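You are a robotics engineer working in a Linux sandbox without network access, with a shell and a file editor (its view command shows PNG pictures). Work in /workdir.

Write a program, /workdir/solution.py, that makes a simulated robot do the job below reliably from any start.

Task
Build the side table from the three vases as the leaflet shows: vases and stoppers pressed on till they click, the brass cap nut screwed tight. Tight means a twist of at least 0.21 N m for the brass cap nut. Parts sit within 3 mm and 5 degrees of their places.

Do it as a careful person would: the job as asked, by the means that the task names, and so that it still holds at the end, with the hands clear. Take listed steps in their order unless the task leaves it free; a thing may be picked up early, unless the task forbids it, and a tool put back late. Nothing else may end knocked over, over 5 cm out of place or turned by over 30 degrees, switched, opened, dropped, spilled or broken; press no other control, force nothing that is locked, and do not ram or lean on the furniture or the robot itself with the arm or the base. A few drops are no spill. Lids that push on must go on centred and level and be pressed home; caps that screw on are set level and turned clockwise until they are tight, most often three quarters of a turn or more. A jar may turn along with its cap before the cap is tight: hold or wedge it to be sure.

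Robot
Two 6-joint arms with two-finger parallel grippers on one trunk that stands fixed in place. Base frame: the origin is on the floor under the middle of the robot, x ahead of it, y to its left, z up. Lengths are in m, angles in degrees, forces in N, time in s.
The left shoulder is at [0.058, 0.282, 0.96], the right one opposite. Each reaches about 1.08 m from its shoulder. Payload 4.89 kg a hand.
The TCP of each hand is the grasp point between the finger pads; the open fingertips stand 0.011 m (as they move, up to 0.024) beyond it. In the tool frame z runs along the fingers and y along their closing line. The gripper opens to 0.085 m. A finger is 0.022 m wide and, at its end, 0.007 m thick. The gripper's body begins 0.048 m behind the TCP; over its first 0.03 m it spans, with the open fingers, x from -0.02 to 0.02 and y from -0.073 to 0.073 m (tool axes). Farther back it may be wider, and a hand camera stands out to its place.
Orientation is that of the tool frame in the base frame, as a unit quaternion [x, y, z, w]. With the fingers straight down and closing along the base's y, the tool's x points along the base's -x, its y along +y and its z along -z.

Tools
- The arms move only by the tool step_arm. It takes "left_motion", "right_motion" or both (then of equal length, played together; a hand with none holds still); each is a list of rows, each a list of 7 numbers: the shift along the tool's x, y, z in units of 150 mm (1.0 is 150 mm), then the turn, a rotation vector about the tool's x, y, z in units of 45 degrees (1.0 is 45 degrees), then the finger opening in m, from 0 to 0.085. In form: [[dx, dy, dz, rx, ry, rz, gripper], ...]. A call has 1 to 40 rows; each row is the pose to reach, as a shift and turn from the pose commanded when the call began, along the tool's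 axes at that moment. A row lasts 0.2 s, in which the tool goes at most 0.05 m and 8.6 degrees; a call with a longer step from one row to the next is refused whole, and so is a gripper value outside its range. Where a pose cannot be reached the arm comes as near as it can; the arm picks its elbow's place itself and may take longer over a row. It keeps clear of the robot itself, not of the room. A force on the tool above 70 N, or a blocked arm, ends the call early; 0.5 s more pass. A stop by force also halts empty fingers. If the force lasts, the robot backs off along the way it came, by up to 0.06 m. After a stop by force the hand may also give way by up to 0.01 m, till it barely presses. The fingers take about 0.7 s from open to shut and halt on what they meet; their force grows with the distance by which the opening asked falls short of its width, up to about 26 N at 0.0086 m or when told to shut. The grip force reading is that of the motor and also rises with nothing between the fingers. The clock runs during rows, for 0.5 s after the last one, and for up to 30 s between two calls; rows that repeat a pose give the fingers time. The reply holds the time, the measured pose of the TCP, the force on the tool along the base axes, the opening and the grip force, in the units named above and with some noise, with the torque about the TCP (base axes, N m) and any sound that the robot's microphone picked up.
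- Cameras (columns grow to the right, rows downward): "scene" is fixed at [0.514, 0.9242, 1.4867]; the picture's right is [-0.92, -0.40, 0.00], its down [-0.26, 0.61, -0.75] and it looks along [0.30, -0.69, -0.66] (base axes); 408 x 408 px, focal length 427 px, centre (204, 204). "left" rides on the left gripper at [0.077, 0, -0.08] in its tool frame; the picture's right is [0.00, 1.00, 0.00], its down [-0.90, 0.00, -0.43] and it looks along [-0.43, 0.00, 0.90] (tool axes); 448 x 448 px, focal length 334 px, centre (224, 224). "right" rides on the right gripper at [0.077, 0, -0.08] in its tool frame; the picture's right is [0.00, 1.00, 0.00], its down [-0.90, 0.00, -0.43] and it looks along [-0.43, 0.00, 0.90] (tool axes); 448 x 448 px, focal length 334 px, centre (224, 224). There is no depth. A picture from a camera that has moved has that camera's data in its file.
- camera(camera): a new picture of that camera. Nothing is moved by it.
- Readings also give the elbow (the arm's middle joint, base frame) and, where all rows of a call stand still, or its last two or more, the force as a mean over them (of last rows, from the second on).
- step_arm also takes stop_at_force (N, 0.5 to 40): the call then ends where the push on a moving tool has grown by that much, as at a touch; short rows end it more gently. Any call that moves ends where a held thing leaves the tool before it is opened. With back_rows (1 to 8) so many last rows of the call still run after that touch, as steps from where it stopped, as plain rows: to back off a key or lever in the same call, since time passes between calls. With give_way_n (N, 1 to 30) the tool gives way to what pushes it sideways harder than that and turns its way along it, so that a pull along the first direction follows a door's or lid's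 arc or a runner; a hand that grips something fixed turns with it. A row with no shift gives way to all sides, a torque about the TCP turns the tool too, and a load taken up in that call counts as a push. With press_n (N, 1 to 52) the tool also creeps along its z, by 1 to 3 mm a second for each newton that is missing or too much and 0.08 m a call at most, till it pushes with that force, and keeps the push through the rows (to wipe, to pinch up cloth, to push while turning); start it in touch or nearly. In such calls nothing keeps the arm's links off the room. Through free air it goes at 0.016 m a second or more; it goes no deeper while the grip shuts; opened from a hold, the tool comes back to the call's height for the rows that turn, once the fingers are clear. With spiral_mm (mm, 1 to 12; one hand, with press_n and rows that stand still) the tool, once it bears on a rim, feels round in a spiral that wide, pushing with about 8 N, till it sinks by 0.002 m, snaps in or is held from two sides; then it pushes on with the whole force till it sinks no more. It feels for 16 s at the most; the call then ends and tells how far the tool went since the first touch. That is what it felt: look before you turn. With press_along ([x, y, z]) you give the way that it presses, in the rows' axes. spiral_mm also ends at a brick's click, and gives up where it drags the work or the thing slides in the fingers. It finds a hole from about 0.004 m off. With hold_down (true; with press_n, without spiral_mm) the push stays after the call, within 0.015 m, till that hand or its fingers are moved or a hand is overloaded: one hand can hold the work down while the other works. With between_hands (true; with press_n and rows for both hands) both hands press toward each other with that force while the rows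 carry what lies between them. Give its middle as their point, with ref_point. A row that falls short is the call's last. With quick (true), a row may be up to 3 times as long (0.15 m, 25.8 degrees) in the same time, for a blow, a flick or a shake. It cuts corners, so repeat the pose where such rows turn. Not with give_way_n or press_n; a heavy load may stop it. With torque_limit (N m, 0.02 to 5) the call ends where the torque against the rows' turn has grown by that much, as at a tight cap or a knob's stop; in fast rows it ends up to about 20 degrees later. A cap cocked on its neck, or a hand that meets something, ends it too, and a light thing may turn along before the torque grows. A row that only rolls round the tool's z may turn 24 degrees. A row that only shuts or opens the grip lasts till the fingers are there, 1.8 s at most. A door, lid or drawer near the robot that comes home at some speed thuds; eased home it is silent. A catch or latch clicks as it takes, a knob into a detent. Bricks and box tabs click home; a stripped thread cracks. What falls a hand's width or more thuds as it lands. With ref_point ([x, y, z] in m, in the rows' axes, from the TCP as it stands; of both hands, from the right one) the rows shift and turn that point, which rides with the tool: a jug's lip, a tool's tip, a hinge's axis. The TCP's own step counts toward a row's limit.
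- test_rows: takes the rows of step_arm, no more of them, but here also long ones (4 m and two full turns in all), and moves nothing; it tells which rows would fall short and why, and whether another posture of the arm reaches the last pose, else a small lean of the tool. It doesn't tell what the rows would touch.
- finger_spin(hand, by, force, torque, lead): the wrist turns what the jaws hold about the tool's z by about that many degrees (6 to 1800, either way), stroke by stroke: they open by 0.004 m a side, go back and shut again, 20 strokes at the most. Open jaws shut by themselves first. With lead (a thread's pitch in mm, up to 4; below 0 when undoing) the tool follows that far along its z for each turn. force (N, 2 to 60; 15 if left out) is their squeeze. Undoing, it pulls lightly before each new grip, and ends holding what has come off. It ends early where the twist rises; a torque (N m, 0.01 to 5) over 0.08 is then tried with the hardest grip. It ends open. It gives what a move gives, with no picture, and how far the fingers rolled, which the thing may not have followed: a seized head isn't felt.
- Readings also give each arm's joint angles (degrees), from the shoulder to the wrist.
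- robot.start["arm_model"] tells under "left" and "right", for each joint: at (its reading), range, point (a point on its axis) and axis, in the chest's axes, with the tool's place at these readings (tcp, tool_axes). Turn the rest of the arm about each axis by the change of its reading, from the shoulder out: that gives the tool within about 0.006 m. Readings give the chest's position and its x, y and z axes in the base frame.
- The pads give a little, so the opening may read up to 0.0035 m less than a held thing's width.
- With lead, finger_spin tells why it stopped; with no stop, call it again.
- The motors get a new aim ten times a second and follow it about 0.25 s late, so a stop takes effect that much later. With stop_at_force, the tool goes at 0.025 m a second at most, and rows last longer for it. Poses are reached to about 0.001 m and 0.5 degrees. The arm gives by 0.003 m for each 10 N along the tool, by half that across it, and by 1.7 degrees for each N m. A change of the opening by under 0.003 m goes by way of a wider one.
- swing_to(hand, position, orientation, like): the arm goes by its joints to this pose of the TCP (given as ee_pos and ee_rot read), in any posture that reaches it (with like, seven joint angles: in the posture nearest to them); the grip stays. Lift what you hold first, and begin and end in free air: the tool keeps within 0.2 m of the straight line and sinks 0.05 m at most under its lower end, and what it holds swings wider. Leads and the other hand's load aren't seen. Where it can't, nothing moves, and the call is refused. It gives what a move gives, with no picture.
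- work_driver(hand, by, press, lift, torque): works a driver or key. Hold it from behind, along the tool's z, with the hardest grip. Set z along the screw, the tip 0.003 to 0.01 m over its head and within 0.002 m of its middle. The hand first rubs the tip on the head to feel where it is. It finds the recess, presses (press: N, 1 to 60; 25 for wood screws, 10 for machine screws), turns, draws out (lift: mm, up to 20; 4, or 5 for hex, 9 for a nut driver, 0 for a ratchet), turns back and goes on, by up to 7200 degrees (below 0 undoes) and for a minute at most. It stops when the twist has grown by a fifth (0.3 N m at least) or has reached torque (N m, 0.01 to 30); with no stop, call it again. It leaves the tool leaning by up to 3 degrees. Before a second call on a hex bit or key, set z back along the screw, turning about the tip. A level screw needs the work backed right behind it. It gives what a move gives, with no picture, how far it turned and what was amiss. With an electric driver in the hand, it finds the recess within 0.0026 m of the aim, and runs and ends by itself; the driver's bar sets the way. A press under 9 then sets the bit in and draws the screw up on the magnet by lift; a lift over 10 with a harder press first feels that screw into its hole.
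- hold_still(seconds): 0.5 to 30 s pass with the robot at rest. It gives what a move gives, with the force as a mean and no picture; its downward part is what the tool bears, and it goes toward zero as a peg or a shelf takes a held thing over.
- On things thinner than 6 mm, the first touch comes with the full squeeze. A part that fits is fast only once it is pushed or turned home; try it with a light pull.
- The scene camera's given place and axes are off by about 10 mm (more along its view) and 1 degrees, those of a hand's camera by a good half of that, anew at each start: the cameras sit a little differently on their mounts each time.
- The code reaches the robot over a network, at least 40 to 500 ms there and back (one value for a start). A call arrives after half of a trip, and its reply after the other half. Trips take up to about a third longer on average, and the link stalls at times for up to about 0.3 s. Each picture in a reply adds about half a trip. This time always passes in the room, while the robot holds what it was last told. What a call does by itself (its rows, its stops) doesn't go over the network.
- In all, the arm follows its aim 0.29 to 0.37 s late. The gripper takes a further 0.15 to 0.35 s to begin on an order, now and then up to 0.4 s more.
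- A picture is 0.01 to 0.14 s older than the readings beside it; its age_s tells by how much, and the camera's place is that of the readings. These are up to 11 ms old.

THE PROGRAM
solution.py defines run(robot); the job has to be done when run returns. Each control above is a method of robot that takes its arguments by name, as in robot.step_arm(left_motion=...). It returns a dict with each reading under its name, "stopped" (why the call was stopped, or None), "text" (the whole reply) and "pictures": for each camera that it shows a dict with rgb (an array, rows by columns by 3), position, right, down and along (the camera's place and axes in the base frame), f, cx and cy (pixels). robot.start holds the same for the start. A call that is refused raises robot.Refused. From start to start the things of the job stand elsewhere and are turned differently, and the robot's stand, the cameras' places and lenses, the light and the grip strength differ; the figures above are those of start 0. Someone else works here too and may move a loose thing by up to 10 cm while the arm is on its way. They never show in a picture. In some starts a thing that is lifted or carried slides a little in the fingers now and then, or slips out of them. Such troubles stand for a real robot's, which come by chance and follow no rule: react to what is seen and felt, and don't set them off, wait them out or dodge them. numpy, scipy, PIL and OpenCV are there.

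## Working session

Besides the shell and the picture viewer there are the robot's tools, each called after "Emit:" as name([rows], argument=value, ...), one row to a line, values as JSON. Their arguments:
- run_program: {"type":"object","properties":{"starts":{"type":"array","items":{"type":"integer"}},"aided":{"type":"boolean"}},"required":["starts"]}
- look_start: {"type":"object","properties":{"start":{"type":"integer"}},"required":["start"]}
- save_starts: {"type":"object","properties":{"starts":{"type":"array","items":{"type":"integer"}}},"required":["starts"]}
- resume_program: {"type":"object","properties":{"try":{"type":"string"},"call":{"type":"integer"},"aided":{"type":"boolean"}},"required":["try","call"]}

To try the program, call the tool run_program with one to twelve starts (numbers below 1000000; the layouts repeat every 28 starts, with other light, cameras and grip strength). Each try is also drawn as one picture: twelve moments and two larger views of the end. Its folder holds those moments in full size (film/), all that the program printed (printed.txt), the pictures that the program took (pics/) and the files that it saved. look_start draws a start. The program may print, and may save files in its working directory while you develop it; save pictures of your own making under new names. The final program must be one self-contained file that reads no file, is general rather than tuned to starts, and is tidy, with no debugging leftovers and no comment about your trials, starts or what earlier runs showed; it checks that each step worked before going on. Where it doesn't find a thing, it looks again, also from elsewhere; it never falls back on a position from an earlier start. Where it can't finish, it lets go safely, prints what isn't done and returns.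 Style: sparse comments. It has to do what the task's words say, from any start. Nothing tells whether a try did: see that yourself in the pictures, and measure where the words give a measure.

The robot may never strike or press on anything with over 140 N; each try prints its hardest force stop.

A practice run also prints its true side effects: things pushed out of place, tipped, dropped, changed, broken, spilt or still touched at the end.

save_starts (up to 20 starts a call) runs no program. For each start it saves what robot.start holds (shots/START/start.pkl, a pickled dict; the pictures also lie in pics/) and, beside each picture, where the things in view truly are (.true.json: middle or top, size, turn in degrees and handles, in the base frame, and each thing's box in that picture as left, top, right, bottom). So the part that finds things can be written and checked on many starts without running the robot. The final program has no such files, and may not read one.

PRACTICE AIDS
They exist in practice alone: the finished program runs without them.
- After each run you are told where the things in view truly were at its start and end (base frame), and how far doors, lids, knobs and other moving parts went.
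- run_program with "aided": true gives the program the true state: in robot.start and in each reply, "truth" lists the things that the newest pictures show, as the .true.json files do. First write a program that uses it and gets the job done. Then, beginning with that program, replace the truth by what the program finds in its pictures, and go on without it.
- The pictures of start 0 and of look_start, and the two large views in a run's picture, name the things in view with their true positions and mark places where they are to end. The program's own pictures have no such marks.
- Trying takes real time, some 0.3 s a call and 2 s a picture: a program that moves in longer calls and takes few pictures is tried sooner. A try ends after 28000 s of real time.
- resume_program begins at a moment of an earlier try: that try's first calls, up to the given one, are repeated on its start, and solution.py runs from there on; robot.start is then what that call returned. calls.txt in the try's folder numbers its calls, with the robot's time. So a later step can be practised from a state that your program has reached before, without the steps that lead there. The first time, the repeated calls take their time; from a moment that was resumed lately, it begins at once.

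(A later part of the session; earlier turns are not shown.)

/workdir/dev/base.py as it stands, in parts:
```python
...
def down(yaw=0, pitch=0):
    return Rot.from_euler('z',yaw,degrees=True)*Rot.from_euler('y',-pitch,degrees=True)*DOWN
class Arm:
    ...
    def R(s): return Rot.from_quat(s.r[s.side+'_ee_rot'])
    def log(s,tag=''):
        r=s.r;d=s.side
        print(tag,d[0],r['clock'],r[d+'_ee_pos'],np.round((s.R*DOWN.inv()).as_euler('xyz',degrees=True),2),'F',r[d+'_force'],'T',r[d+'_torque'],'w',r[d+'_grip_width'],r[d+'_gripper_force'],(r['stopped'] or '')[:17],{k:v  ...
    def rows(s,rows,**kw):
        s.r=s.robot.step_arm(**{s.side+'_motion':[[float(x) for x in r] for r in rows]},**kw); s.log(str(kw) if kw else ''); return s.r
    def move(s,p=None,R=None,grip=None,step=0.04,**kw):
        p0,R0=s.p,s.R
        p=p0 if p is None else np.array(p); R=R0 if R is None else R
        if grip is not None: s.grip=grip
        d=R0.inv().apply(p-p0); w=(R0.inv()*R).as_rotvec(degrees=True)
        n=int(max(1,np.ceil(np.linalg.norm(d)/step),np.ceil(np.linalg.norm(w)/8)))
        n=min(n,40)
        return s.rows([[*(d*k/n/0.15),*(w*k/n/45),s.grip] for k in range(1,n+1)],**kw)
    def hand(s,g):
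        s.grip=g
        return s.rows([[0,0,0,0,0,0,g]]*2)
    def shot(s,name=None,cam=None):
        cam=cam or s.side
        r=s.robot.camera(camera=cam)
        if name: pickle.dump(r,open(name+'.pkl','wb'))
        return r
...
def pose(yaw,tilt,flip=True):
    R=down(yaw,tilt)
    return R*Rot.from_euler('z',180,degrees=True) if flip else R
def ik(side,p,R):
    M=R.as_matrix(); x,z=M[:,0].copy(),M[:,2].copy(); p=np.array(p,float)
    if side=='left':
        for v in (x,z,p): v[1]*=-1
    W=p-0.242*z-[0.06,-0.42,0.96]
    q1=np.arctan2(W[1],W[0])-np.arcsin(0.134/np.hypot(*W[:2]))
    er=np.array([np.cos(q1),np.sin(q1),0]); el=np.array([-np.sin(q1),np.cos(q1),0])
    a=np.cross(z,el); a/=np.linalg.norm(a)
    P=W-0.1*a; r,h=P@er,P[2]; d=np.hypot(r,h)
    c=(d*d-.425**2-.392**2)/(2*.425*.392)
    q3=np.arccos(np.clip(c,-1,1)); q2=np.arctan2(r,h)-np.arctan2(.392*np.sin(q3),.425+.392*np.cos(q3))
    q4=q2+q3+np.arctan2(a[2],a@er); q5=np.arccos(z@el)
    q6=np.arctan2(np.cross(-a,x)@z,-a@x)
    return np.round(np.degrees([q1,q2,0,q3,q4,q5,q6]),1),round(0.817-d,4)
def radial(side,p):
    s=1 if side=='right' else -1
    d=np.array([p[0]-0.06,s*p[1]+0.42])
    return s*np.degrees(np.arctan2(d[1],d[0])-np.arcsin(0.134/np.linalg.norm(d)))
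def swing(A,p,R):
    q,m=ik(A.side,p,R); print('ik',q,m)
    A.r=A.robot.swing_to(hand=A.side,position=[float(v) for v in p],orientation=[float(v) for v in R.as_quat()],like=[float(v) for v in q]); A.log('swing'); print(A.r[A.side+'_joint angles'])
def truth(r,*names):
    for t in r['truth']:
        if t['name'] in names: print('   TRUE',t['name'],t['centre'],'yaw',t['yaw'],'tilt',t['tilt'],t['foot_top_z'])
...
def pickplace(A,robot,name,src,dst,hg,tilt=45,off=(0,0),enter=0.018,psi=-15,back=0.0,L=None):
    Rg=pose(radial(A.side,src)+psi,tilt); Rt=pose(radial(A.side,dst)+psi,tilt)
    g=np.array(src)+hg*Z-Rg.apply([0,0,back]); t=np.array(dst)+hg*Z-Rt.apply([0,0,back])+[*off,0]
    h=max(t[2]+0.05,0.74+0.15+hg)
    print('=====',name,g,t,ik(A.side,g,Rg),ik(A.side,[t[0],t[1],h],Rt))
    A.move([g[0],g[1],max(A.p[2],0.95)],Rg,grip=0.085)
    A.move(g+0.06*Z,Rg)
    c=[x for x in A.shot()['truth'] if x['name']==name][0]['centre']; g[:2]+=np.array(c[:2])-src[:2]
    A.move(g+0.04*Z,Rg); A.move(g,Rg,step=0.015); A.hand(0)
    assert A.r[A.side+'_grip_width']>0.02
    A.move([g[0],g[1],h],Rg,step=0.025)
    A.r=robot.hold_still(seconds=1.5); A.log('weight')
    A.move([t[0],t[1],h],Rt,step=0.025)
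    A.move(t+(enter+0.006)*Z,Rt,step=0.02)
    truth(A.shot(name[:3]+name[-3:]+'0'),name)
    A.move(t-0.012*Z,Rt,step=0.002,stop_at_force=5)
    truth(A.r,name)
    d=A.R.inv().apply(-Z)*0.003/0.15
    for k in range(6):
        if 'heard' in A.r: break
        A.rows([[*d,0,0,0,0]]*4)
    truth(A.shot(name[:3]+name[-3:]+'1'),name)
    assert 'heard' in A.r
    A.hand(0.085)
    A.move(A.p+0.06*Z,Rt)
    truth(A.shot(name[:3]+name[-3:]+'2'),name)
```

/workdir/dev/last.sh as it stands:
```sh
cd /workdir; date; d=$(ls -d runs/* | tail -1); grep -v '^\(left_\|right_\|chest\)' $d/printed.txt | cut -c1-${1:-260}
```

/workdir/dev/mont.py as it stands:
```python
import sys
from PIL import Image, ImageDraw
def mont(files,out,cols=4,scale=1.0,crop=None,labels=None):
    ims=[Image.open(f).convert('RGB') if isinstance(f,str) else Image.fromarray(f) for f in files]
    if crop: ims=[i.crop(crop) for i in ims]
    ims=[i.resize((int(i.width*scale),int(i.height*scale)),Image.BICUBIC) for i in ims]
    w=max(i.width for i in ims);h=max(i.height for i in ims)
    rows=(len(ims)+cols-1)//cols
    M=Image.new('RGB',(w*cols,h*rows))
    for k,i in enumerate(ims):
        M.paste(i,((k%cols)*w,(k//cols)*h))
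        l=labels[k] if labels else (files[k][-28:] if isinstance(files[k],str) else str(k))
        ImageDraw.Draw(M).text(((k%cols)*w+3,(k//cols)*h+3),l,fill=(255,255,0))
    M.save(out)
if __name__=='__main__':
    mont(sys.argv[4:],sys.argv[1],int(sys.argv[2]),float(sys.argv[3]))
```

Emit:
resume_program(try="006_start1", call=52, aided=true)

```text
start 1: the program crashed; ended at 204 s after 53 calls; force stops 0; side effects: vt vase3 is still touched; picture: runs/007_start1/film.png
truly, at the start (base frame, m): round table base middle [0.814, 0.074, 0.763], turned -81.0 degrees; oak table top middle [0.75, 0.35, 0.796], turned -90.0 degrees; white vase middle [0.855, -0.119, 0.806], turned -93.0 degrees; white stopper middle [0.633, -0.267, 0.762], turned -35.0 degrees; teal vase middle [0.951, -0.273, 0.799], turned 118.0 degrees; teal stopper middle [0.73, -0.231, 0.762], turned 149.0 degrees; yellow vase middle [0.735, -0.115, 0.792], turned -90.0 degrees; yellow stopper middle [0.831, -0.256, 0.764], turned 33.0 degrees; brass cap nut middle [0.65, -0.155, 0.748], turned 43.0 degrees; leaflet middle [1.029, 0.231, 0.887], turned -89.0 degrees; gold bezel middle [0.775, 0.61, 0.752], turned -90.0 degrees
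truly, at the end (base frame, m): round table base middle [0.815, 0.075, 0.763], turned -81.0 degrees; oak table top middle [0.75, 0.35, 0.796], turned -90.0 degrees; white vase middle [0.815, 0.075, 0.834], turned -79.0 degrees; white stopper middle [0.815, 0.075, 0.908], turned -12.0 degrees; teal vase middle [0.815, 0.075, 0.971], turned 143.0 degrees; teal stopper middle [0.815, 0.075, 1.037], turned 169.0 degrees; yellow vase middle [0.815, 0.076, 1.095], turned -79.0 degrees; yellow stopper middle [0.831, -0.256, 0.764], turned 33.0 degrees; brass cap nut middle [0.65, -0.155, 0.748], turned 43.0 degrees; leaflet middle [1.029, 0.231, 0.887], turned -89.0 degrees
143, 0.8815] [  0.01  44.92 178.51] F [0.4, -0.5, 0.4] T [0.01, 0.0, -0.02] w 0.0855 0.0  {}
 r 175.0 [0.7325, -0.1164, 0.8436] [  0.1   45.03 179.05] F [-0.5, -1.0, -0.2] T [0.0, -0.01, 0.0] w 0.0855 0.1  {}
 r 177.8 [0.7323, -0.1161, 0.8437] [  0.16  45.03 179.2 ] F [0.1, -0.1, 3.3] T [-0.05, 0.0, -0.04] w 0.0436 37.0  {}
 r 181.9 [0.734, -0.1161, 1.1927] [  0.1   44.92 179.05] F [-0.6, 0.3, -1.4] T [0.0, 0.0, -0.01] w 0.0436 36.6  {}
weight r 184.3 [0.734, -0.1161, 1.1927] [  0.1   44.92 179.05] F [0.0, 0.0, -1.6] T [0.03, -0.04, 0.01] w 0.0436 36.9  {}
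 r 187.2 [0.8127, 0.0749, 1.1962] [  -0.34   45.33 -170.7 ] F [0.7, -0.6, -1.2] T [-0.02, -0.01, -0.02] w 0.0436 36.7  {}
 r 188.8 [0.8128, 0.0757, 1.1681] [  -0.12   44.59 -170.63] F [-0.6, -0.4, -1.5] T [0.01, 0.01, -0.01] w 0.0436 36.7  {}
   TRUE yellow vase [0.815, 0.077, 1.116] yaw -80.0 tilt 1 [1.063, 1.169]
{'stop_at_force': 5} r 191.6 [0.812, 0.0763, 1.163] [   0.02   44.58 -170.57] F [-0.5, -0.9, -1.1] T [-0.1, -0.01, -0.02] w 0.0436 36.2 stopped in row 6  {}
   TRUE yellow vase [0.814, 0.077, 1.111] yaw -80.0 tilt 1 [1.059, 1.164]
 r 193.5 [0.8121, 0.0755, 1.1618] [   0.25   44.68 -170.35] F [0.7, -1.9, 3.4] T [-0.17, -0.07, 0.02] w 0.0436 36.2  {}
 r 195.4 [0.812, 0.0753, 1.1607] [   0.48   45.07 -169.86] F [0.7, -2.3, 5.7] T [-0.32, -0.08, -0.02] w 0.0436 36.3  {}
 r 197.3 [0.813, 0.0749, 1.1528] [   0.51   44.81 -169.74] F [1.1, -3.5, -2.4] T [-0.31, -0.05, 0.0] w 0.0436 37.2  {}
 r 199.2 [0.813, 0.075, 1.1511] [   0.66   44.8  -169.68] F [0.2, -3.3, 0.5] T [-0.36, -0.06, 0.02] w 0.0436 37.0  {}
 r 201.1 [0.8128, 0.075, 1.1475] [   0.66   44.8  -169.68] F [1.3, -3.5, -0.1] T [-0.35, -0.1, 0.0] w 0.0436 36.9  {}
 r 203.0 [0.8124, 0.0748, 1.1462] [   0.67   44.9  -169.67] F [-0.3, -3.1, 2.5] T [-0.34, -0.07, -0.01] w 0.0436 36.5  {}
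   TRUE yellow vase [0.815, 0.076, 1.095] yaw -79.0 tilt 0 [1.043, 1.146]
Traceback (most recent call last):
  File "solution.py", line 100, in run
    pickplace(R,robot,'yellow vase',[0.735,-0.115,0.74],[*b,1.042],0.100,45,(0,0.002),back=0.003)
    ~~~~~~~~~^^^^^^^^^^^^^^^^^^^^^^^^^^^^^^^^^^^^^^^^^^^^^^^^^^^^^^^^^^^^^^^^^^^^^^^^^^^^^^^^^^^^
  File "solution.py", line 90, in pickplace
    assert 'heard' in A.r
           ^^^^^^^^^^^^^^
AssertionError
```

```bash
cd /workdir; sh dev/last.sh 190 | grep -v 'w 0.08'
```

```text
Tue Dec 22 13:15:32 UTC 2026
===== teal vase [ 1.0096 -0.3076  0.8554] [0.8152 0.0738 1.0274] (array([   1.9,   62.9,    0. ,   57.1,  163.5,  102.8, -166.9]), np.float64(0.0991)) (array([  28.1,   41.9,    0. ,   62.3,
 r 111.5 [1.0093, -0.3076, 0.8551] [ -0.04  44.89 163.93] F [-0.3, -0.1, 0.8] T [0.01, -0.06, 0.03] w 0.0493 36.6  {}
 r 114.5 [1.0094, -0.3071, 1.0767] [  0.09  44.95 163.35] F [-0.1, -0.7, -1.5] T [0.01, -0.01, 0.03] w 0.0493 36.7  {}
weight r 117.0 [1.0095, -0.3071, 1.077] [  0.09  44.95 163.35] F [0.3, -0.3, -2.1] T [0.01, 0.01, -0.03] w 0.0493 36.8  {}
 r 121.8 [0.8152, 0.0726, 1.0783] [   0.28   45.19 -170.07] F [-1.2, 1.1, -2.5] T [0.0, 0.0, -0.02] w 0.0493 36.3  {}
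 r 123.2 [0.8148, 0.0738, 1.051] [  -0.18   44.85 -170.52] F [-0.3, 0.6, -2.6] T [-0.01, -0.02, 0.0] w 0.0493 36.2  {}
   TRUE teal vase [0.816, 0.074, 0.995] yaw 143.0 tilt 0 [0.936, 1.054]
{'stop_at_force': 5} r 127.9 [0.8136, 0.0742, 1.0274] [  -0.02   44.95 -170.45] F [-1.9, -0.5, -3.8] T [-0.05, -0.03, -0.01] w 0.0493 36.7 stopped in row 15 {'heard': 'snap'}
   TRUE teal vase [0.815, 0.074, 0.971] yaw 143.0 tilt 0 [0.912, 1.03]
   TRUE teal vase [0.815, 0.074, 0.971] yaw 143.0 tilt 0 [0.912, 1.03]
   TRUE teal vase [0.815, 0.074, 0.971] yaw 143.0 tilt 0 [0.912, 1.03]
===== teal stopper [ 0.7244 -0.23    0.7697] [0.809  0.0751 1.0447] (array([   9.7,   48.7,    0. ,  111.3,  203.2,  104. , -165.5]), np.float64(0.3553)) (array([  28.4,   40.7,    0. ,   61
 r 145.9 [0.7243, -0.2304, 0.7701] [  0.09  44.85 169.98] F [0.3, 0.8, 0.6] T [0.02, 0.0, 0.01] w 0.0517 36.5  {}
 r 149.7 [0.7249, -0.2309, 1.0942] [  0.09  44.85 169.98] F [-0.3, 0.6, -1.3] T [-0.04, -0.01, 0.0] w 0.0517 36.2  {}
weight r 152.1 [0.7249, -0.2309, 1.0941] [  0.09  44.85 169.98] F [0.7, -0.4, -0.8] T [-0.02, -0.01, -0.03] w 0.0517 36.3  {}
 r 155.8 [0.8113, 0.0752, 1.0957] [  -0.07   45.1  -170.58] F [0.3, -0.3, -0.8] T [0.03, 0.03, -0.02] w 0.0517 36.2  {}
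 r 157.3 [0.8088, 0.0751, 1.0657] [   0.1    45.2  -170.52] F [0.2, 0.2, -0.6] T [-0.02, 0.01, -0.03] w 0.0517 36.4  {}
   TRUE teal stopper [0.814, 0.076, 1.058] yaw 169.0 tilt 0 [1.035, 1.081]
{'stop_at_force': 5} r 161.8 [0.8095, 0.0738, 1.0448] [  -0.17   44.96 -170.51] F [2.0, -1.4, -0.7] T [0.01, -0.04, -0.04] w 0.0517 36.6 stopped in row 14 {'heard': 'snap'}
   TRUE teal stopper [0.815, 0.075, 1.037] yaw 169.0 tilt 0 [1.015, 1.06]
   TRUE teal stopper [0.815, 0.075, 1.037] yaw 169.0 tilt 0 [1.015, 1.06]
   TRUE teal stopper [0.815, 0.074, 1.037] yaw 169.0 tilt 0 [1.015, 1.06]
===== yellow vase [ 0.7329 -0.115   0.8421] [0.8125 0.0756 1.1441] (array([  18.4,   42.5,    0. ,  104.5,  190.3,  103.7, -165.9]), np.float64(0.316)) (array([  28.3,   39.6,    0. ,   49.1
 r 177.8 [0.7323, -0.1161, 0.8437] [  0.16  45.03 179.2 ] F [0.1, -0.1, 3.3] T [-0.05, 0.0, -0.04] w 0.0436 37.0  {}
 r 181.9 [0.734, -0.1161, 1.1927] [  0.1   44.92 179.05] F [-0.6, 0.3, -1.4] T [0.0, 0.0, -0.01] w 0.0436 36.6  {}
weight r 184.3 [0.734, -0.1161, 1.1927] [  0.1   44.92 179.05] F [0.0, 0.0, -1.6] T [0.03, -0.04, 0.01] w 0.0436 36.9  {}
 r 187.2 [0.8127, 0.0749, 1.1962] [  -0.34   45.33 -170.7 ] F [0.7, -0.6, -1.2] T [-0.02, -0.01, -0.02] w 0.0436 36.7  {}
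 r 188.8 [0.8128, 0.0757, 1.1681] [  -0.12   44.59 -170.63] F [-0.6, -0.4, -1.5] T [0.01, 0.01, -0.01] w 0.0436 36.7  {}
   TRUE yellow vase [0.815, 0.077, 1.116] yaw -80.0 tilt 1 [1.063, 1.169]
{'stop_at_force': 5} r 191.6 [0.812, 0.0763, 1.163] [   0.02   44.58 -170.57] F [-0.5, -0.9, -1.1] T [-0.1, -0.01, -0.02] w 0.0436 36.2 stopped in row 6  {}
   TRUE yellow vase [0.814, 0.077, 1.111] yaw -80.0 tilt 1 [1.059, 1.164]
 r 193.5 [0.8121, 0.0755, 1.1618] [   0.25   44.68 -170.35] F [0.7, -1.9, 3.4] T [-0.17, -0.07, 0.02] w 0.0436 36.2  {}
 r 195.4 [0.812, 0.0753, 1.1607] [   0.48   45.07 -169.86] F [0.7, -2.3, 5.7] T [-0.32, -0.08, -0.02] w 0.0436 36.3  {}
 r 197.3 [0.813, 0.0749, 1.1528] [   0.51   44.81 -169.74] F [1.1, -3.5, -2.4] T [-0.31, -0.05, 0.0] w 0.0436 37.2  {}
 r 199.2 [0.813, 0.075, 1.1511] [   0.66   44.8  -169.68] F [0.2, -3.3, 0.5] T [-0.36, -0.06, 0.02] w 0.0436 37.0  {}
 r 201.1 [0.8128, 0.075, 1.1475] [   0.66   44.8  -169.68] F [1.3, -3.5, -0.1] T [-0.35, -0.1, 0.0] w 0.0436 36.9  {}
 r 203.0 [0.8124, 0.0748, 1.1462] [   0.67   44.9  -169.67] F [-0.3, -3.1, 2.5] T [-0.34, -0.07, -0.01] w 0.0436 36.5  {}
   TRUE yellow vase [0.815, 0.076, 1.095] yaw -79.0 tilt 0 [1.043, 1.146]
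Traceback (most recent call last):
  File "solution.py", line 100, in run
    pickplace(R,robot,'yellow vase',[0.735,-0.115,0.74],[*b,1.042],0.100,45,(0,0.002),back=0.003)
    ~~~~~~~~~^^^^^^^^^^^^^^^^^^^^^^^^^^^^^^^^^^^^^^^^^^^^^^^^^^^^^^^^^^^^^^^^^^^^^^^^^^^^^^^^^^^^
  File "solution.py", line 90, in pickplace
    assert 'heard' in A.r
           ^^^^^^^^^^^^^^
AssertionError
```

```bash
cd /workdir; tail -1 runs/007_start1/calls.txt; python3 - <<'E'
s=open('dev/base.py').read()
s=s.replace("def ik(side,p,R):","def ik(side,p,R,br=1):").replace("a/=np.linalg.norm(a)","a/=br*np.linalg.norm(a)").replace("q5=np.arccos","q5=br*np.arccos")
s=s.replace("def swing(A,p,R):","def swing(A,p,R,br=1):").replace("ik(A.side,p,R); print","ik(A.side,p,R,br); print").replace("for k in range(6):","for k in range(12):")
s+='''
def rim(yaw,tilt): return down(yaw,tilt)*Rot.from_euler('z',90,degrees=True)
'''
open('dev/base.py','w').write(s)
E
cat dev/base.py > solution.py; cat >> solution.py <<'E'
def run(robot):
    L=Arm(robot,'left');R=Arm(robot,'right'); R.grip=0
    d=R.R.inv().apply(-Z)*0.003/0.15
    for k in range(6):
        R.rows([[*d,0,0,0,0]]*4)
        if 'heard' in R.r: break
    R.hand(0.085); R.move(R.p+0.06*Z)
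    b=[0.815,0.075]
    pickplace(R,robot,'yellow stopper',[0.831,-0.256,0.74],[*b,1.130],0.024,45,(0,0),0.015,back=0.008)
    R.move([0.70,-0.08,1.25],pose(50,70))
    R.shot('stud')
    print('=====top')
    Rg=rim(0,86); g=np.array([0.75-0.112,0.35,0.805])
    print(Rg.as_matrix())
    swing(L,g+[-0.06,0,0.25],Rg,-1)
    L.move(g+[-0.06,0,0.0],Rg,grip=0.044)
    L.shot('t0')
    L.move(g,Rg,step=0.005,stop_at_force=5)
    L.shot('t1'); L.shot(cam='scene')
    L.hand(0)
    truth(L.shot('t2'),'oak table top')
    L.move(g+0.05*Z,Rg,step=0.01)
    L.r=robot.hold_still(seconds=2); L.log('weight')
    truth(L.shot('t3'),'oak table top')
    L.move(g+0.1*Z,rim(0,90),step=0.01)
    L.r=robot.hold_still(seconds=10); L.log('weight')
    truth(L.shot('t4'),'oak table top'); L.shot(cam='scene')
    print(' '*2000)
E
```

```text
105 203.4 s camera
```

Emit:
resume_program(try="007_start1", call=104, aided=true)

```text
start 1: the program ran to its end; ended at 290 s after 39 calls; force stops 0; side effects: vt top is still touched; picture: runs/008_start1/film.png
truly, at the start (base frame, m): round table base middle [0.814, 0.074, 0.763], turned -81.0 degrees; oak table top middle [0.75, 0.35, 0.796], turned -90.0 degrees; white vase middle [0.855, -0.119, 0.806], turned -93.0 degrees; white stopper middle [0.633, -0.267, 0.762], turned -35.0 degrees; teal vase middle [0.951, -0.273, 0.799], turned 118.0 degrees; teal stopper middle [0.73, -0.231, 0.762], turned 149.0 degrees; yellow vase middle [0.735, -0.115, 0.792], turned -90.0 degrees; yellow stopper middle [0.831, -0.256, 0.764], turned 33.0 degrees; brass cap nut middle [0.65, -0.155, 0.748], turned 43.0 degrees; leaflet middle [1.029, 0.231, 0.887], turned -89.0 degrees; gold bezel middle [0.775, 0.61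, 0.752], turned -90.0 degrees
truly, at the end (base frame, m): round table base middle [0.815, 0.075, 0.763], turned -81.0 degrees; oak table top middle [0.75, 0.349, 0.904], turned -90.0 degrees; white vase middle [0.815, 0.075, 0.834], turned -79.0 degrees; white stopper middle [0.815, 0.075, 0.908], turned -12.0 degrees; teal vase middle [0.815, 0.075, 0.971], turned 143.0 degrees; teal stopper middle [0.815, 0.075, 1.037], turned 169.0 degrees; yellow vase middle [0.815, 0.075, 1.094], turned -79.0 degrees; yellow stopper middle [0.815, 0.075, 1.155], turned 56.0 degrees; brass cap nut middle [0.65, -0.155, 0.748], turned 43.0 degrees; leaflet middle [1.029, 0.231, 0.887], turned -89.0 degrees
 [0.6371, 0.3507, 0.8551] [ 85.41  -0.11 -90.  ] F [0.3, 0.3, -4.4] T [-0.01, 0.39, 0.03] w 0.0122 36.8  {}
   TRUE oak table top [0.749, 0.35, 0.845] yaw -90.0 tilt 5 [0.828, 0.862]
 l 277.2 [0.6381, 0.3494, 0.9046] [ 90.11  -0.11 -90.  ] F [-0.6, 0.3, -3.4] T [0.01, 0.39, -0.05] w 0.0122 37.0  {}
weight l 288.1 [0.6381, 0.3495, 0.9047] [ 90.11  -0.11 -90.  ] F [0.1, -0.1, -3.4] T [-0.04, 0.34, -0.01] w 0.0122 36.3  {}
   TRUE oak table top [0.75, 0.349, 0.904] yaw -90.0 tilt 1 [0.896, 0.911]
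```

```bash
cd /workdir; sh dev/last.sh 190 | grep -v ' r .*w 0.08';d=$(ls -d runs/* | tail -1); python3 dev/mont.py view/a.png 4 0.8 $(ls $d/pics/*.png | tail -n 8)
```

```text
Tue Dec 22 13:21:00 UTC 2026
 r 204.8 [0.8121, 0.0748, 1.1455] [   0.9    45.04 -169.44] F [0.7, -3.6, 4.8] T [-0.46, -0.08, -0.04] w 0.0436 36.7  {'heard': 'snap'}
===== yellow stopper [ 0.8255 -0.2547  0.7697] [0.8094 0.074  1.1597] (array([   6.5,   54.1,    0. ,   95.1,  192.6,  103.5, -166.1]), np.float64(0.2649)) (array([  28.3,   39.1,    0. ,   
 r 222.8 [0.8247, -0.2547, 0.7695] [ -0.22  44.96 166.86] F [-0.1, 1.0, -0.1] T [0.04, 0.01, -0.01] w 0.0453 35.2  {}
 r 227.5 [0.8251, -0.254, 1.2092] [  0.08  45.19 167.35] F [0.6, -1.1, -1.2] T [0.02, 0.0, -0.03] w 0.0453 34.8  {}
weight r 230.0 [0.8251, -0.2539, 1.2095] [ -0.    45.19 167.44] F [0.6, -0.3, -0.3] T [0.0, 0.04, 0.02] w 0.0453 35.1  {}
 r 233.9 [0.8095, 0.0738, 1.2084] [   0.34   44.93 -170.18] F [-0.2, -0.1, -0.5] T [-0.02, -0.02, -0.02] w 0.0453 36.0  {}
 r 235.5 [0.81, 0.0742, 1.1806] [   0.34   44.93 -170.18] F [0.1, 0.3, -1.0] T [-0.03, 0.01, 0.0] w 0.0453 35.3  {}
   TRUE yellow stopper [0.816, 0.075, 1.176] yaw 55.0 tilt 0 [1.151, 1.2]
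{'stop_at_force': 5} r 239.6 [0.8089, 0.0738, 1.1638] [  -0.49   45.38 -170.75] F [0.5, 0.2, -0.2] T [0.02, 0.04, 0.01] w 0.0453 35.5 stopped in row 13 {}
   TRUE yellow stopper [0.815, 0.075, 1.159] yaw 55.0 tilt 1 [1.134, 1.184]
 r 241.5 [0.8089, 0.074, 1.1636] [  -0.48   45.13 -170.38] F [0.2, -1.0, 3.2] T [0.06, -0.02, -0.05] w 0.0453 35.4  {}
 r 243.5 [0.8092, 0.0745, 1.1626] [  -0.25   45.26 -170.15] F [0.1, -1.8, 5.3] T [0.0, -0.01, -0.02] w 0.0453 35.6  {}
 r 245.4 [0.8086, 0.0741, 1.1597] [  -0.1    45.21 -170.1 ] F [-0.1, -0.9, 6.1] T [-0.09, -0.04, -0.01] w 0.0453 35.4  {'heard': 'snap'}
   TRUE yellow stopper [0.815, 0.075, 1.155] yaw 56.0 tilt 0 [1.13, 1.179]
   TRUE yellow stopper [0.815, 0.075, 1.155] yaw 56.0 tilt 0 [1.13, 1.179]
=====top
[[ 0.      0.0698  0.9976]
 [ 1.      0.     -0.    ]
 [-0.      0.9976 -0.0698]]
ik [-13.8 -10.    0.  131.9  27.7 -76.2  89. ] 0.4825
swing l 257.8 [0.5778, 0.3498, 1.0553] [ 85.99   0.11 -90.  ] F [-0.5, 0.4, -0.5] T [-0.01, 0.03, -0.02] w 0.0852 0.1  {}
[-13.8, -10.1, 0.0, 131.9, 27.7, -76.2, 88.9]
 l 260.4 [0.5779, 0.3485, 0.8049] [ 86.11   0.23 -90.01] F [0.0, 0.3, -0.5] T [-0.01, 0.02, 0.03] w 0.0442 0.0  {}
{'stop_at_force': 5} l 264.8 [0.6388, 0.3508, 0.8043] [ 85.82  -0.29 -90.05] F [-0.1, 0.1, -0.2] T [-0.02, 0.01, 0.03] w 0.0442 0.1  {}
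 l 268.2 [0.6389, 0.3508, 0.8048] [ 86.28  -0.29 -90.05] F [-0.2, 0.0, 1.7] T [-0.03, -0.28, -0.02] w 0.0122 36.8  {}
   TRUE oak table top [0.751, 0.35, 0.799] yaw -90.0 tilt 3 [0.786, 0.812]
 l 271.4 [0.6371, 0.3507, 0.855] [ 85.53  -0.23 -89.99] F [0.4, 0.4, -4.3] T [0.02, 0.35, 0.02] w 0.0122 36.5  {}
weight l 274.4 [0.6371, 0.3507, 0.8551] [ 85.41  -0.11 -90.  ] F [0.3, 0.3, -4.4] T [-0.01, 0.39, 0.03] w 0.0122 36.8  {}
   TRUE oak table top [0.749, 0.35, 0.845] yaw -90.0 tilt 5 [0.828, 0.862]
 l 277.2 [0.6381, 0.3494, 0.9046] [ 90.11  -0.11 -90.  ] F [-0.6, 0.3, -3.4] T [0.01, 0.39, -0.05] w 0.0122 37.0  {}
weight l 288.1 [0.6381, 0.3495, 0.9047] [ 90.11  -0.11 -90.  ] F [0.1, -0.1, -3.4] T [-0.04, 0.34, -0.01] w 0.0122 36.3  {}
   TRUE oak table top [0.75, 0.349, 0.904] yaw -90.0 tilt 1 [0.896, 0.911]
                                                                                                                                                                                              
```

View /workdir/view/a.png

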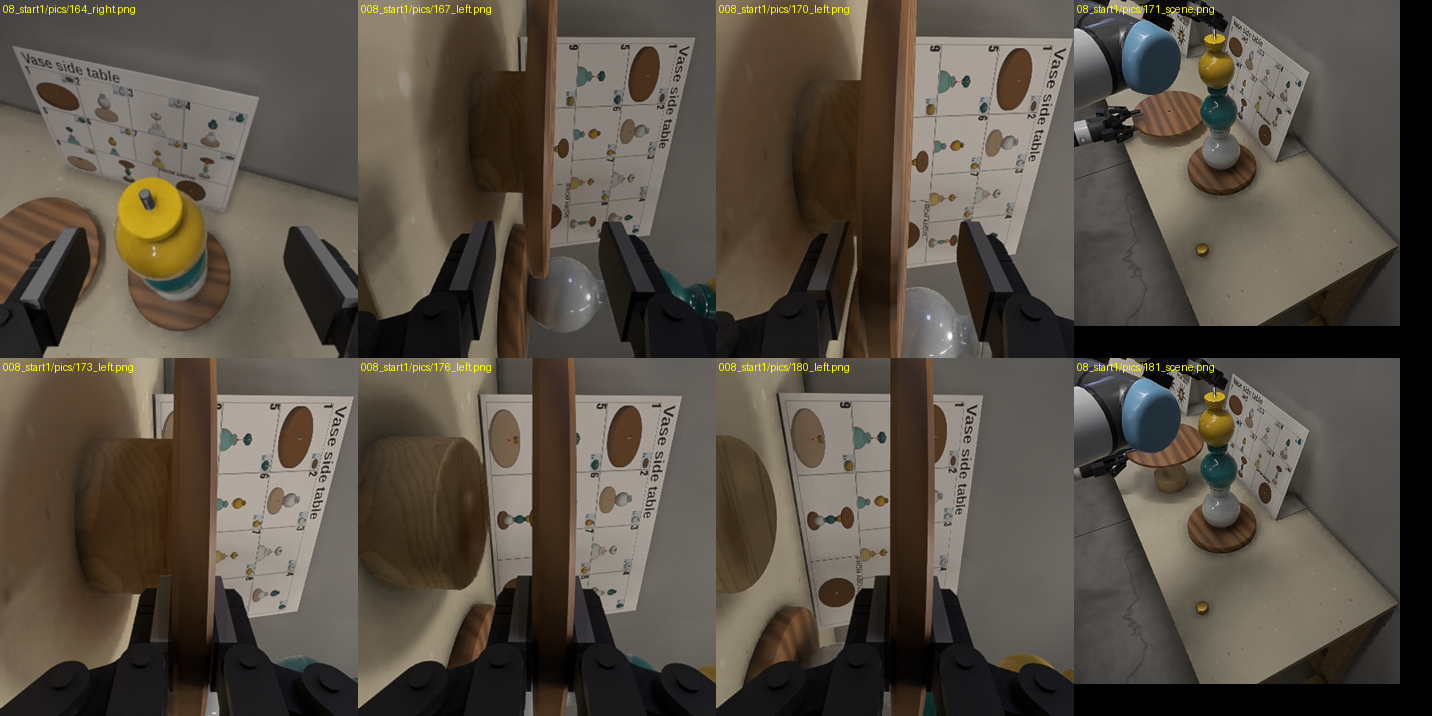

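```bash
cd /workdir; tail -1 runs/008_start1/calls.txt; cat dev/base.py > solution.py; cat >> solution.py <<'E'
def run(robot):
    L=Arm(robot,'left');R=Arm(robot,'right'); L.grip=0
    b=np.array([0.815,0.075,1.163])
    L.move([0.638,0.35,1.205],rim(0,90.6),step=0.02)
    Rt=rim(-30,90.6); t=b-Rt.apply([0,0,0.112])*[1,1,0]
    L.move(t+0.04*Z,Rt,step=0.02); L.move(t+0.028*Z,Rt)
    truth(L.shot('t5'),'oak table top'); R.shot('r5')
    L.move(t-0.01*Z,Rt,step=0.002,stop_at_force=2)
    truth(L.shot('t6'),'oak table top'); R.shot('r6')
    d=L.R.inv().apply(-Z)*0.003/0.15
    for k in range(3):
        L.rows([[*d,0,0,0,0]]*4); truth(L.r,'oak table top')
    L.rows([[*(-2*d),0,0,0,0]]*4)
    L.hand(0.05)
    L.move(L.p-Rt.apply([0,0,0.08]))
    truth(R.shot('r7'),'oak table top')
    R.move([0.55,-0.45,1.2],pose(-15,45))
    print('=====nut')
    L.move([0.55,0.3,1.15])
    n=np.array([0.65,-0.155,0.74]); Rg=pose(radial('left',n),30,False); g=n+0.0095*Z-Rg.apply([0,0,0.019]); g[2]=0.768
    swing(L,[0.55,0.3,1.1],pose(0,30,False))
    L.move([0.55,-0.1,1.0],Rg)
    L.move(g+0.05*Z,Rg); L.shot('n0')
    L.move(g,Rg,step=0.01); L.hand(0); truth(L.shot('n1'),'brass cap nut')
    L.move([0.6,-0.12,0.9],Rg); L.move([0.6,-0.12,1.25],Rg)
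    Rt=pose(radial('left',b)+40,30,False); t=np.array([b[0],b[1],1.169])+(Rt*Rg.inv()).apply(g-n)
    print(ik('left',t+0.05*Z,Rt))
    L.move(t+0.05*Z,Rt); L.move(t+0.016*Z,Rt); L.move(t+0.016*Z,Rt)
    truth(L.shot('n2'),'brass cap nut','oak table top')
    L.move(t-0.005*Z,Rt,step=0.002,stop_at_force=3)
    truth(L.shot('n3'),'brass cap nut','oak table top')
    print(' '*2000)
E
```

```text
143 289.2 s camera
```

Emit:
resume_program(try="008_start1", call=141, aided=true)

```text
start 1: the program ran to its end; ended at 352 s after 32 calls; force stops 0; side effects: vt knob is still touched; picture: runs/009_start1/film.png
truly, at the start (base frame, m): round table base middle [0.814, 0.074, 0.763], turned -81.0 degrees; oak table top middle [0.75, 0.35, 0.796], turned -90.0 degrees; white vase middle [0.855, -0.119, 0.806], turned -93.0 degrees; white stopper middle [0.633, -0.267, 0.762], turned -35.0 degrees; teal vase middle [0.951, -0.273, 0.799], turned 118.0 degrees; teal stopper middle [0.73, -0.231, 0.762], turned 149.0 degrees; yellow vase middle [0.735, -0.115, 0.792], turned -90.0 degrees; yellow stopper middle [0.831, -0.256, 0.764], turned 33.0 degrees; brass cap nut middle [0.65, -0.155, 0.748], turned 43.0 degrees; leaflet middle [1.029, 0.231, 0.887], turned -89.0 degrees; gold bezel middle [0.775, 0.61, 0.752], turned -90.0 degrees
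truly, at the end (base frame, m): round table base middle [0.815, 0.075, 0.763], turned -81.0 degrees; oak table top middle [0.814, 0.075, 1.163], turned -120.0 degrees; white vase middle [0.815, 0.075, 0.834], turned -79.0 degrees; white stopper middle [0.815, 0.075, 0.908], turned -12.0 degrees; teal vase middle [0.815, 0.075, 0.971], turned 143.0 degrees; teal stopper middle [0.815, 0.075, 1.037], turned 169.0 degrees; yellow vase middle [0.815, 0.075, 1.094], turned -79.0 degrees; yellow stopper middle [0.815, 0.075, 1.155], turned 56.0 degrees; brass cap nut middle [0.814, 0.075, 1.185], turned 103.0 degrees; leaflet middle [1.029, 0.231, 0.887], turned -89.0 degrees
8] T [-0.03, 0.0, -0.01] w 0.0313 37.1  {}
   TRUE oak table top [0.815, 0.075, 1.163] yaw -120.0 tilt 0 [1.157, 1.169]
   TRUE brass cap nut [0.815, 0.075, 1.192] yaw 103.0 tilt 0 [1.183, 1.2]
{'stop_at_force': 3} l 351.6 [0.8066, 0.0716, 1.2058] [ -0.13 -30.13  24.91] F [0.5, -0.8, 0.7] T [-0.03, -0.04, 0.0] w 0.0313 36.8 stopped in row 6  {}
   TRUE oak table top [0.814, 0.075, 1.163] yaw -120.0 tilt 0 [1.157, 1.17]
   TRUE brass cap nut [0.814, 0.075, 1.185] yaw 103.0 tilt 0 [1.177, 1.194]
```

```bash
cd /workdir; sh dev/last.sh 260 | grep -v ' r .*w 0.08';d=$(ls -d runs/* | tail -1); tail -1 $d/calls.txt; python3 dev/mont.py view/a.png 5 0.7 $(ls $d/pics/*.png | tail -n 9)
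```

```text
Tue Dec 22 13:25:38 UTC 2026
 l 292.5 [0.6377, 0.3499, 1.2049] [ 90.8    0.11 -90.  ] F [-0.1, -0.1, -3.5] T [0.02, 0.41, -0.01] w 0.012 37.2  {}
 l 296.4 [0.7186, 0.1305, 1.2028] [  90.34    0.27 -119.84] F [-0.4, 0.4, -5.1] T [0.38, 0.46, 0.08] w 0.012 37.2  {}
 l 297.6 [0.7178, 0.131, 1.1911] [  90.53   -0.21 -120.38] F [0.1, -0.1, -3.3] T [0.18, 0.38, 0.01] w 0.012 36.5  {}
   TRUE oak table top [0.815, 0.074, 1.191] yaw -120.0 tilt 0 [1.185, 1.198]
{'stop_at_force': 2} l 303.4 [0.7177, 0.1314, 1.1627] [  90.89   -0.23 -120.02] F [0.6, 0.7, -1.8] T [0.13, 0.18, 0.0] w 0.012 36.7 stopped in row 18 {}
   TRUE oak table top [0.815, 0.075, 1.163] yaw -120.0 tilt 0 [1.156, 1.171]
 l 306.7 [0.7176, 0.1315, 1.161] [  91.81   -0.11 -120.05] F [-1.8, 0.4, 3.1] T [-0.09, -0.14, -0.01] w 0.012 37.5  {}
   TRUE oak table top [0.815, 0.075, 1.164] yaw -120.0 tilt 1 [1.155, 1.173]
 l 308.6 [0.7182, 0.1312, 1.1593] [  92.14   -0.02 -120.02] F [-0.8, 0.4, 3.7] T [-0.16, -0.24, -0.01] w 0.012 37.1  {}
   TRUE oak table top [0.815, 0.075, 1.164] yaw -120.0 tilt 3 [1.152, 1.176]
 l 310.5 [0.718, 0.1313, 1.1581] [  92.9     0.01 -120.09] F [-1.6, 1.5, 8.0] T [-0.33, -0.54, 0.0] w 0.012 37.0  {}
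   TRUE oak table top [0.815, 0.075, 1.165] yaw -120.0 tilt 4 [1.151, 1.178]
 l 312.4 [0.7173, 0.1312, 1.1602] [  91.63   -0.1  -119.98] F [0.6, 0.1, 2.2] T [-0.08, -0.06, 0.01] w 0.012 37.0  {}
 l 315.4 [0.7174, 0.1312, 1.16] [  91.99   -0.12 -119.98] F [-0.4, 0.0, -0.5] T [-0.02, -0.02, 0.0] w 0.0497 0.0  {}
 l 316.9 [0.6494, 0.1714, 1.16] [  91.     -0.21 -119.91] F [-0.7, -0.2, 0.1] T [0.0, 0.01, -0.02] w 0.0497 0.1  {}
   TRUE oak table top [0.815, 0.075, 1.163] yaw -120.0 tilt 0 [1.157, 1.169]
=====nut
 l 322.8 [0.5492, 0.2986, 1.1503] [  91.     -0.21 -119.91] F [-0.9, 0.1, -0.8] T [0.0, 0.0, -0.02] w 0.0497 0.2  {}
ik [ -2.2 -13.3   0.  120.2 136.9  88.9  -1.9] 0.4086
swing l 326.6 [0.5495, 0.3, 1.1] [  0.03 -30.02  -0.13] F [0.1, -0.3, 0.0] T [0.02, 0.0, -0.02] w 0.0497 0.1  {}
[-2.2, -13.3, 0.0, 120.2, 136.8, 89.0, -2.1]
 l 330.1 [0.5513, -0.0994, 1.0004] [ -0.14 -30.03 -34.54] F [-0.8, 0.0, -0.5] T [0.0, 0.0, 0.04] w 0.0497 0.0  {}
 l 332.4 [0.6406, -0.1499, 0.8174] [  0.01 -30.02 -35.07] F [0.2, 0.4, -0.8] T [0.02, -0.01, 0.01] w 0.0497 0.1  {}
 l 335.3 [0.6435, -0.1492, 0.7687] [  0.04 -30.13 -35.08] F [-0.6, -0.9, -0.2] T [0.01, 0.04, -0.02] w 0.0497 0.0  {}
 l 337.4 [0.6434, -0.1495, 0.7687] [  0.04 -30.13 -35.08] F [0.2, -0.5, 0.3] T [-0.03, -0.05, -0.01] w 0.0313 37.2  {}
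   TRUE brass cap nut [0.65, -0.154, 0.749] yaw 43.0 tilt 0 [0.74, 0.757]
 l 340.1 [0.6015, -0.12, 0.8991] [ -0.14 -29.92 -34.66] F [-1.1, -0.3, -0.8] T [0.0, 0.02, -0.01] w 0.0313 37.0  {}
 l 343.1 [0.5996, -0.1219, 1.2496] [ -0.14 -29.92 -34.66] F [0.1, 0.4, -1.3] T [-0.02, -0.01, -0.03] w 0.0313 36.9  {}
(array([ 21.9,  41.3,   0. ,  27.7,  90.6, 111.3,  42.5]), np.float64(0.0237))
 l 345.9 [0.806, 0.0713, 1.2497] [  0.52 -30.33  24.13] F [0.4, -0.3, -1.3] T [0.02, 0.04, -0.02] w 0.0313 36.8  {}
 l 347.2 [0.8062, 0.0695, 1.2138] [ -0.38 -29.96  25.1 ] F [0.0, 0.2, -1.0] T [-0.02, 0.01, -0.03] w 0.0313 37.0  {}
 l 348.6 [0.8074, 0.0712, 1.2124] [ -0.   -30.15  24.88] F [0.2, -0.1, -1.8] T [-0.03, 0.0, -0.01] w 0.0313 37.1  {}
   TRUE oak table top [0.815, 0.075, 1.163] yaw -120.0 tilt 0 [1.157, 1.169]
   TRUE brass cap nut [0.815, 0.075, 1.192] yaw 103.0 tilt 0 [1.183, 1.2]
{'stop_at_force': 3} l 351.6 [0.8066, 0.0716, 1.2058] [ -0.13 -30.13  24.91] F [0.5, -0.8, 0.7] T [-0.03, -0.04, 0.0] w 0.0313 36.8 stopped in row 6  {}
   TRUE oak table top [0.814, 0.075, 1.163] yaw -120.0 tilt 0 [1.157, 1.17]
   TRUE brass cap nut [0.814, 0.075, 1.185] yaw 103.0 tilt 0 [1.177, 1.194]
                                                                                                                                                                                                                                                                    
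173 352.1 s camera
```

View /workdir/view/a.png

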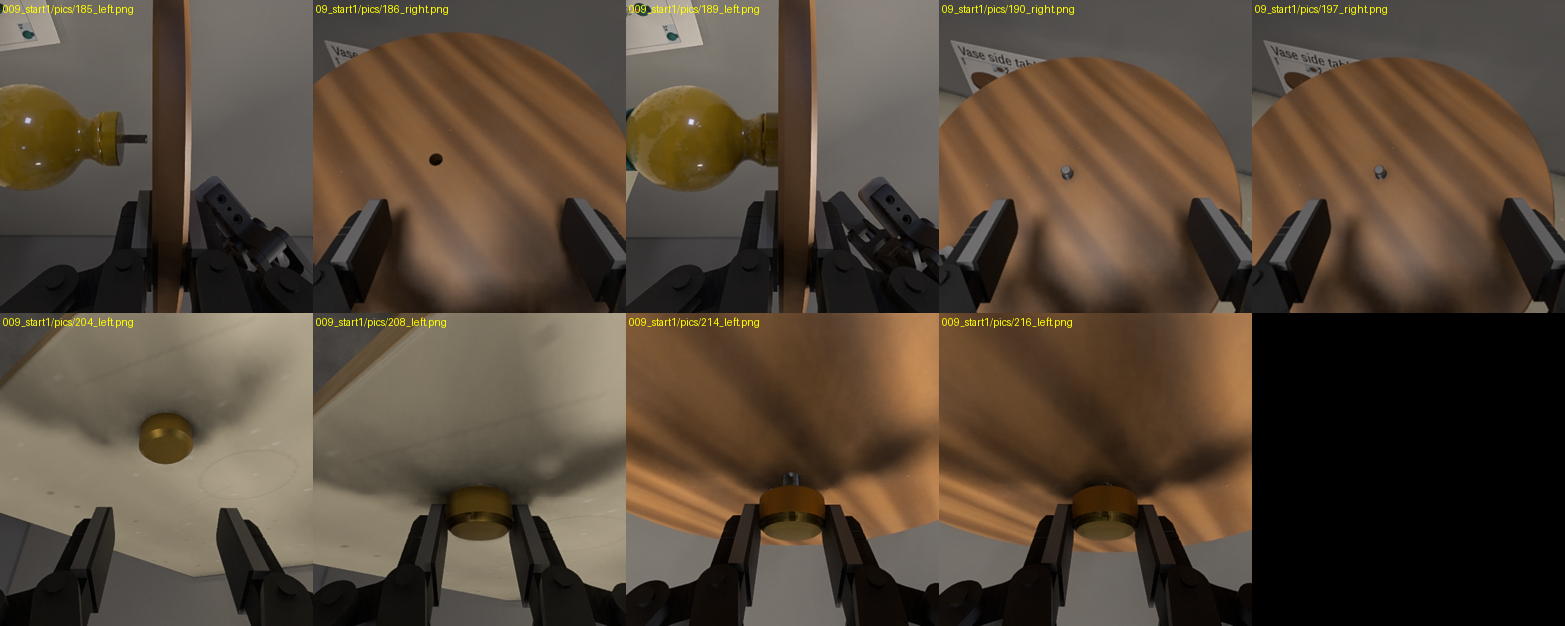

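```bash
cd /workdir; cat dev/base.py > solution.py; cat >> solution.py <<'E'
def run(robot):
    L=Arm(robot,'left');R=Arm(robot,'right'); L.grip=0
    b=np.array([0.815,0.075,1.169])
    def turn(deg,dz,n,**kw):
        Ri=L.R.inv(); ref=Ri.apply((b-L.p)*[1,1,0])
        rows=[[*(Ri.apply(Z)*dz*k/n/0.15),*(Ri.apply(Z)*deg*k/n/45),L.grip] for k in range(1,n+1)]
        L.rows(rows+rows[-1:]*2,ref_point=[float(v) for v in ref],**kw)
    for i in range(24):
        turn(0,-0.003,1)
        turn(-80,-0.0004,12,torque_limit=0.3)
        truth(L.r,'brass cap nut','oak table top')
        if L.r['stopped']:
            print(L.r['text']); break
        turn(0,0.003,1)
        L.hand(0.044)
        turn(80,0,10)
        L.hand(0)
    truth(L.shot('n3',cam='scene'),'brass cap nut','oak table top','round table base','yellow stopper')
    L.shot('n4')
    print(' '*2000)
E
```

```text
(no output)
```

Emit:
resume_program(try="009_start1", call=173, aided=true)

```text
start 1: the program ran to its end; ended at 716 s after 146 calls; force stops 0; side effects: vt knob is still touched; picture: runs/010_start1/film.png
truly, at the start (base frame, m): round table base middle [0.814, 0.074, 0.763], turned -81.0 degrees; oak table top middle [0.75, 0.35, 0.796], turned -90.0 degrees; white vase middle [0.855, -0.119, 0.806], turned -93.0 degrees; white stopper middle [0.633, -0.267, 0.762], turned -35.0 degrees; teal vase middle [0.951, -0.273, 0.799], turned 118.0 degrees; teal stopper middle [0.73, -0.231, 0.762], turned 149.0 degrees; yellow vase middle [0.735, -0.115, 0.792], turned -90.0 degrees; yellow stopper middle [0.831, -0.256, 0.764], turned 33.0 degrees; brass cap nut middle [0.65, -0.155, 0.748], turned 43.0 degrees; leaflet middle [1.029, 0.231, 0.887], turned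 -89.0 degrees; gold bezel middle [0.775, 0.61, 0.752], turned -90.0 degrees
truly, at the end (base frame, m): round table base middle [0.815, 0.076, 0.763], turned -81.0 degrees; oak table top middle [0.815, 0.077, 1.163], turned -160.0 degrees; white vase middle [0.815, 0.076, 0.834], turned -80.0 degrees; white stopper middle [0.815, 0.076, 0.908], turned -12.0 degrees; teal vase middle [0.815, 0.076, 0.971], turned 143.0 degrees; teal stopper middle [0.815, 0.076, 1.037], turned 169.0 degrees; yellow vase middle [0.815, 0.076, 1.094], turned -79.0 degrees; brass cap nut middle [0.815, 0.077, 1.179], turned -10.0 degrees; leaflet middle [1.029, 0.231, 0.887], turned -89.0 degrees
] [ -6.83 -31.9   28.09] F [0.1, -0.4, 0.3] T [0.01, 0.0, 0.02] w 0.0444 0.0  {}
 l 714.7 [0.7971, 0.0706, 1.1974] [ -6.7  -32.05  27.94] F [0.9, 0.1, 3.2] T [0.01, -0.05, 0.06] w 0.0312 36.9  {}
   TRUE round table base [0.815, 0.076, 0.763] yaw -81.0 tilt 0 [0.74, 0.786]
   TRUE oak table top [0.815, 0.077, 1.163] yaw -160.0 tilt 0 [1.157, 1.17]
   TRUE yellow stopper [0.815, 0.077, 1.155] yaw 55.0 tilt 0 [1.13, 1.18]
   TRUE brass cap nut [0.815, 0.077, 1.179] yaw -10.0 tilt 0 [1.17, 1.187]
```

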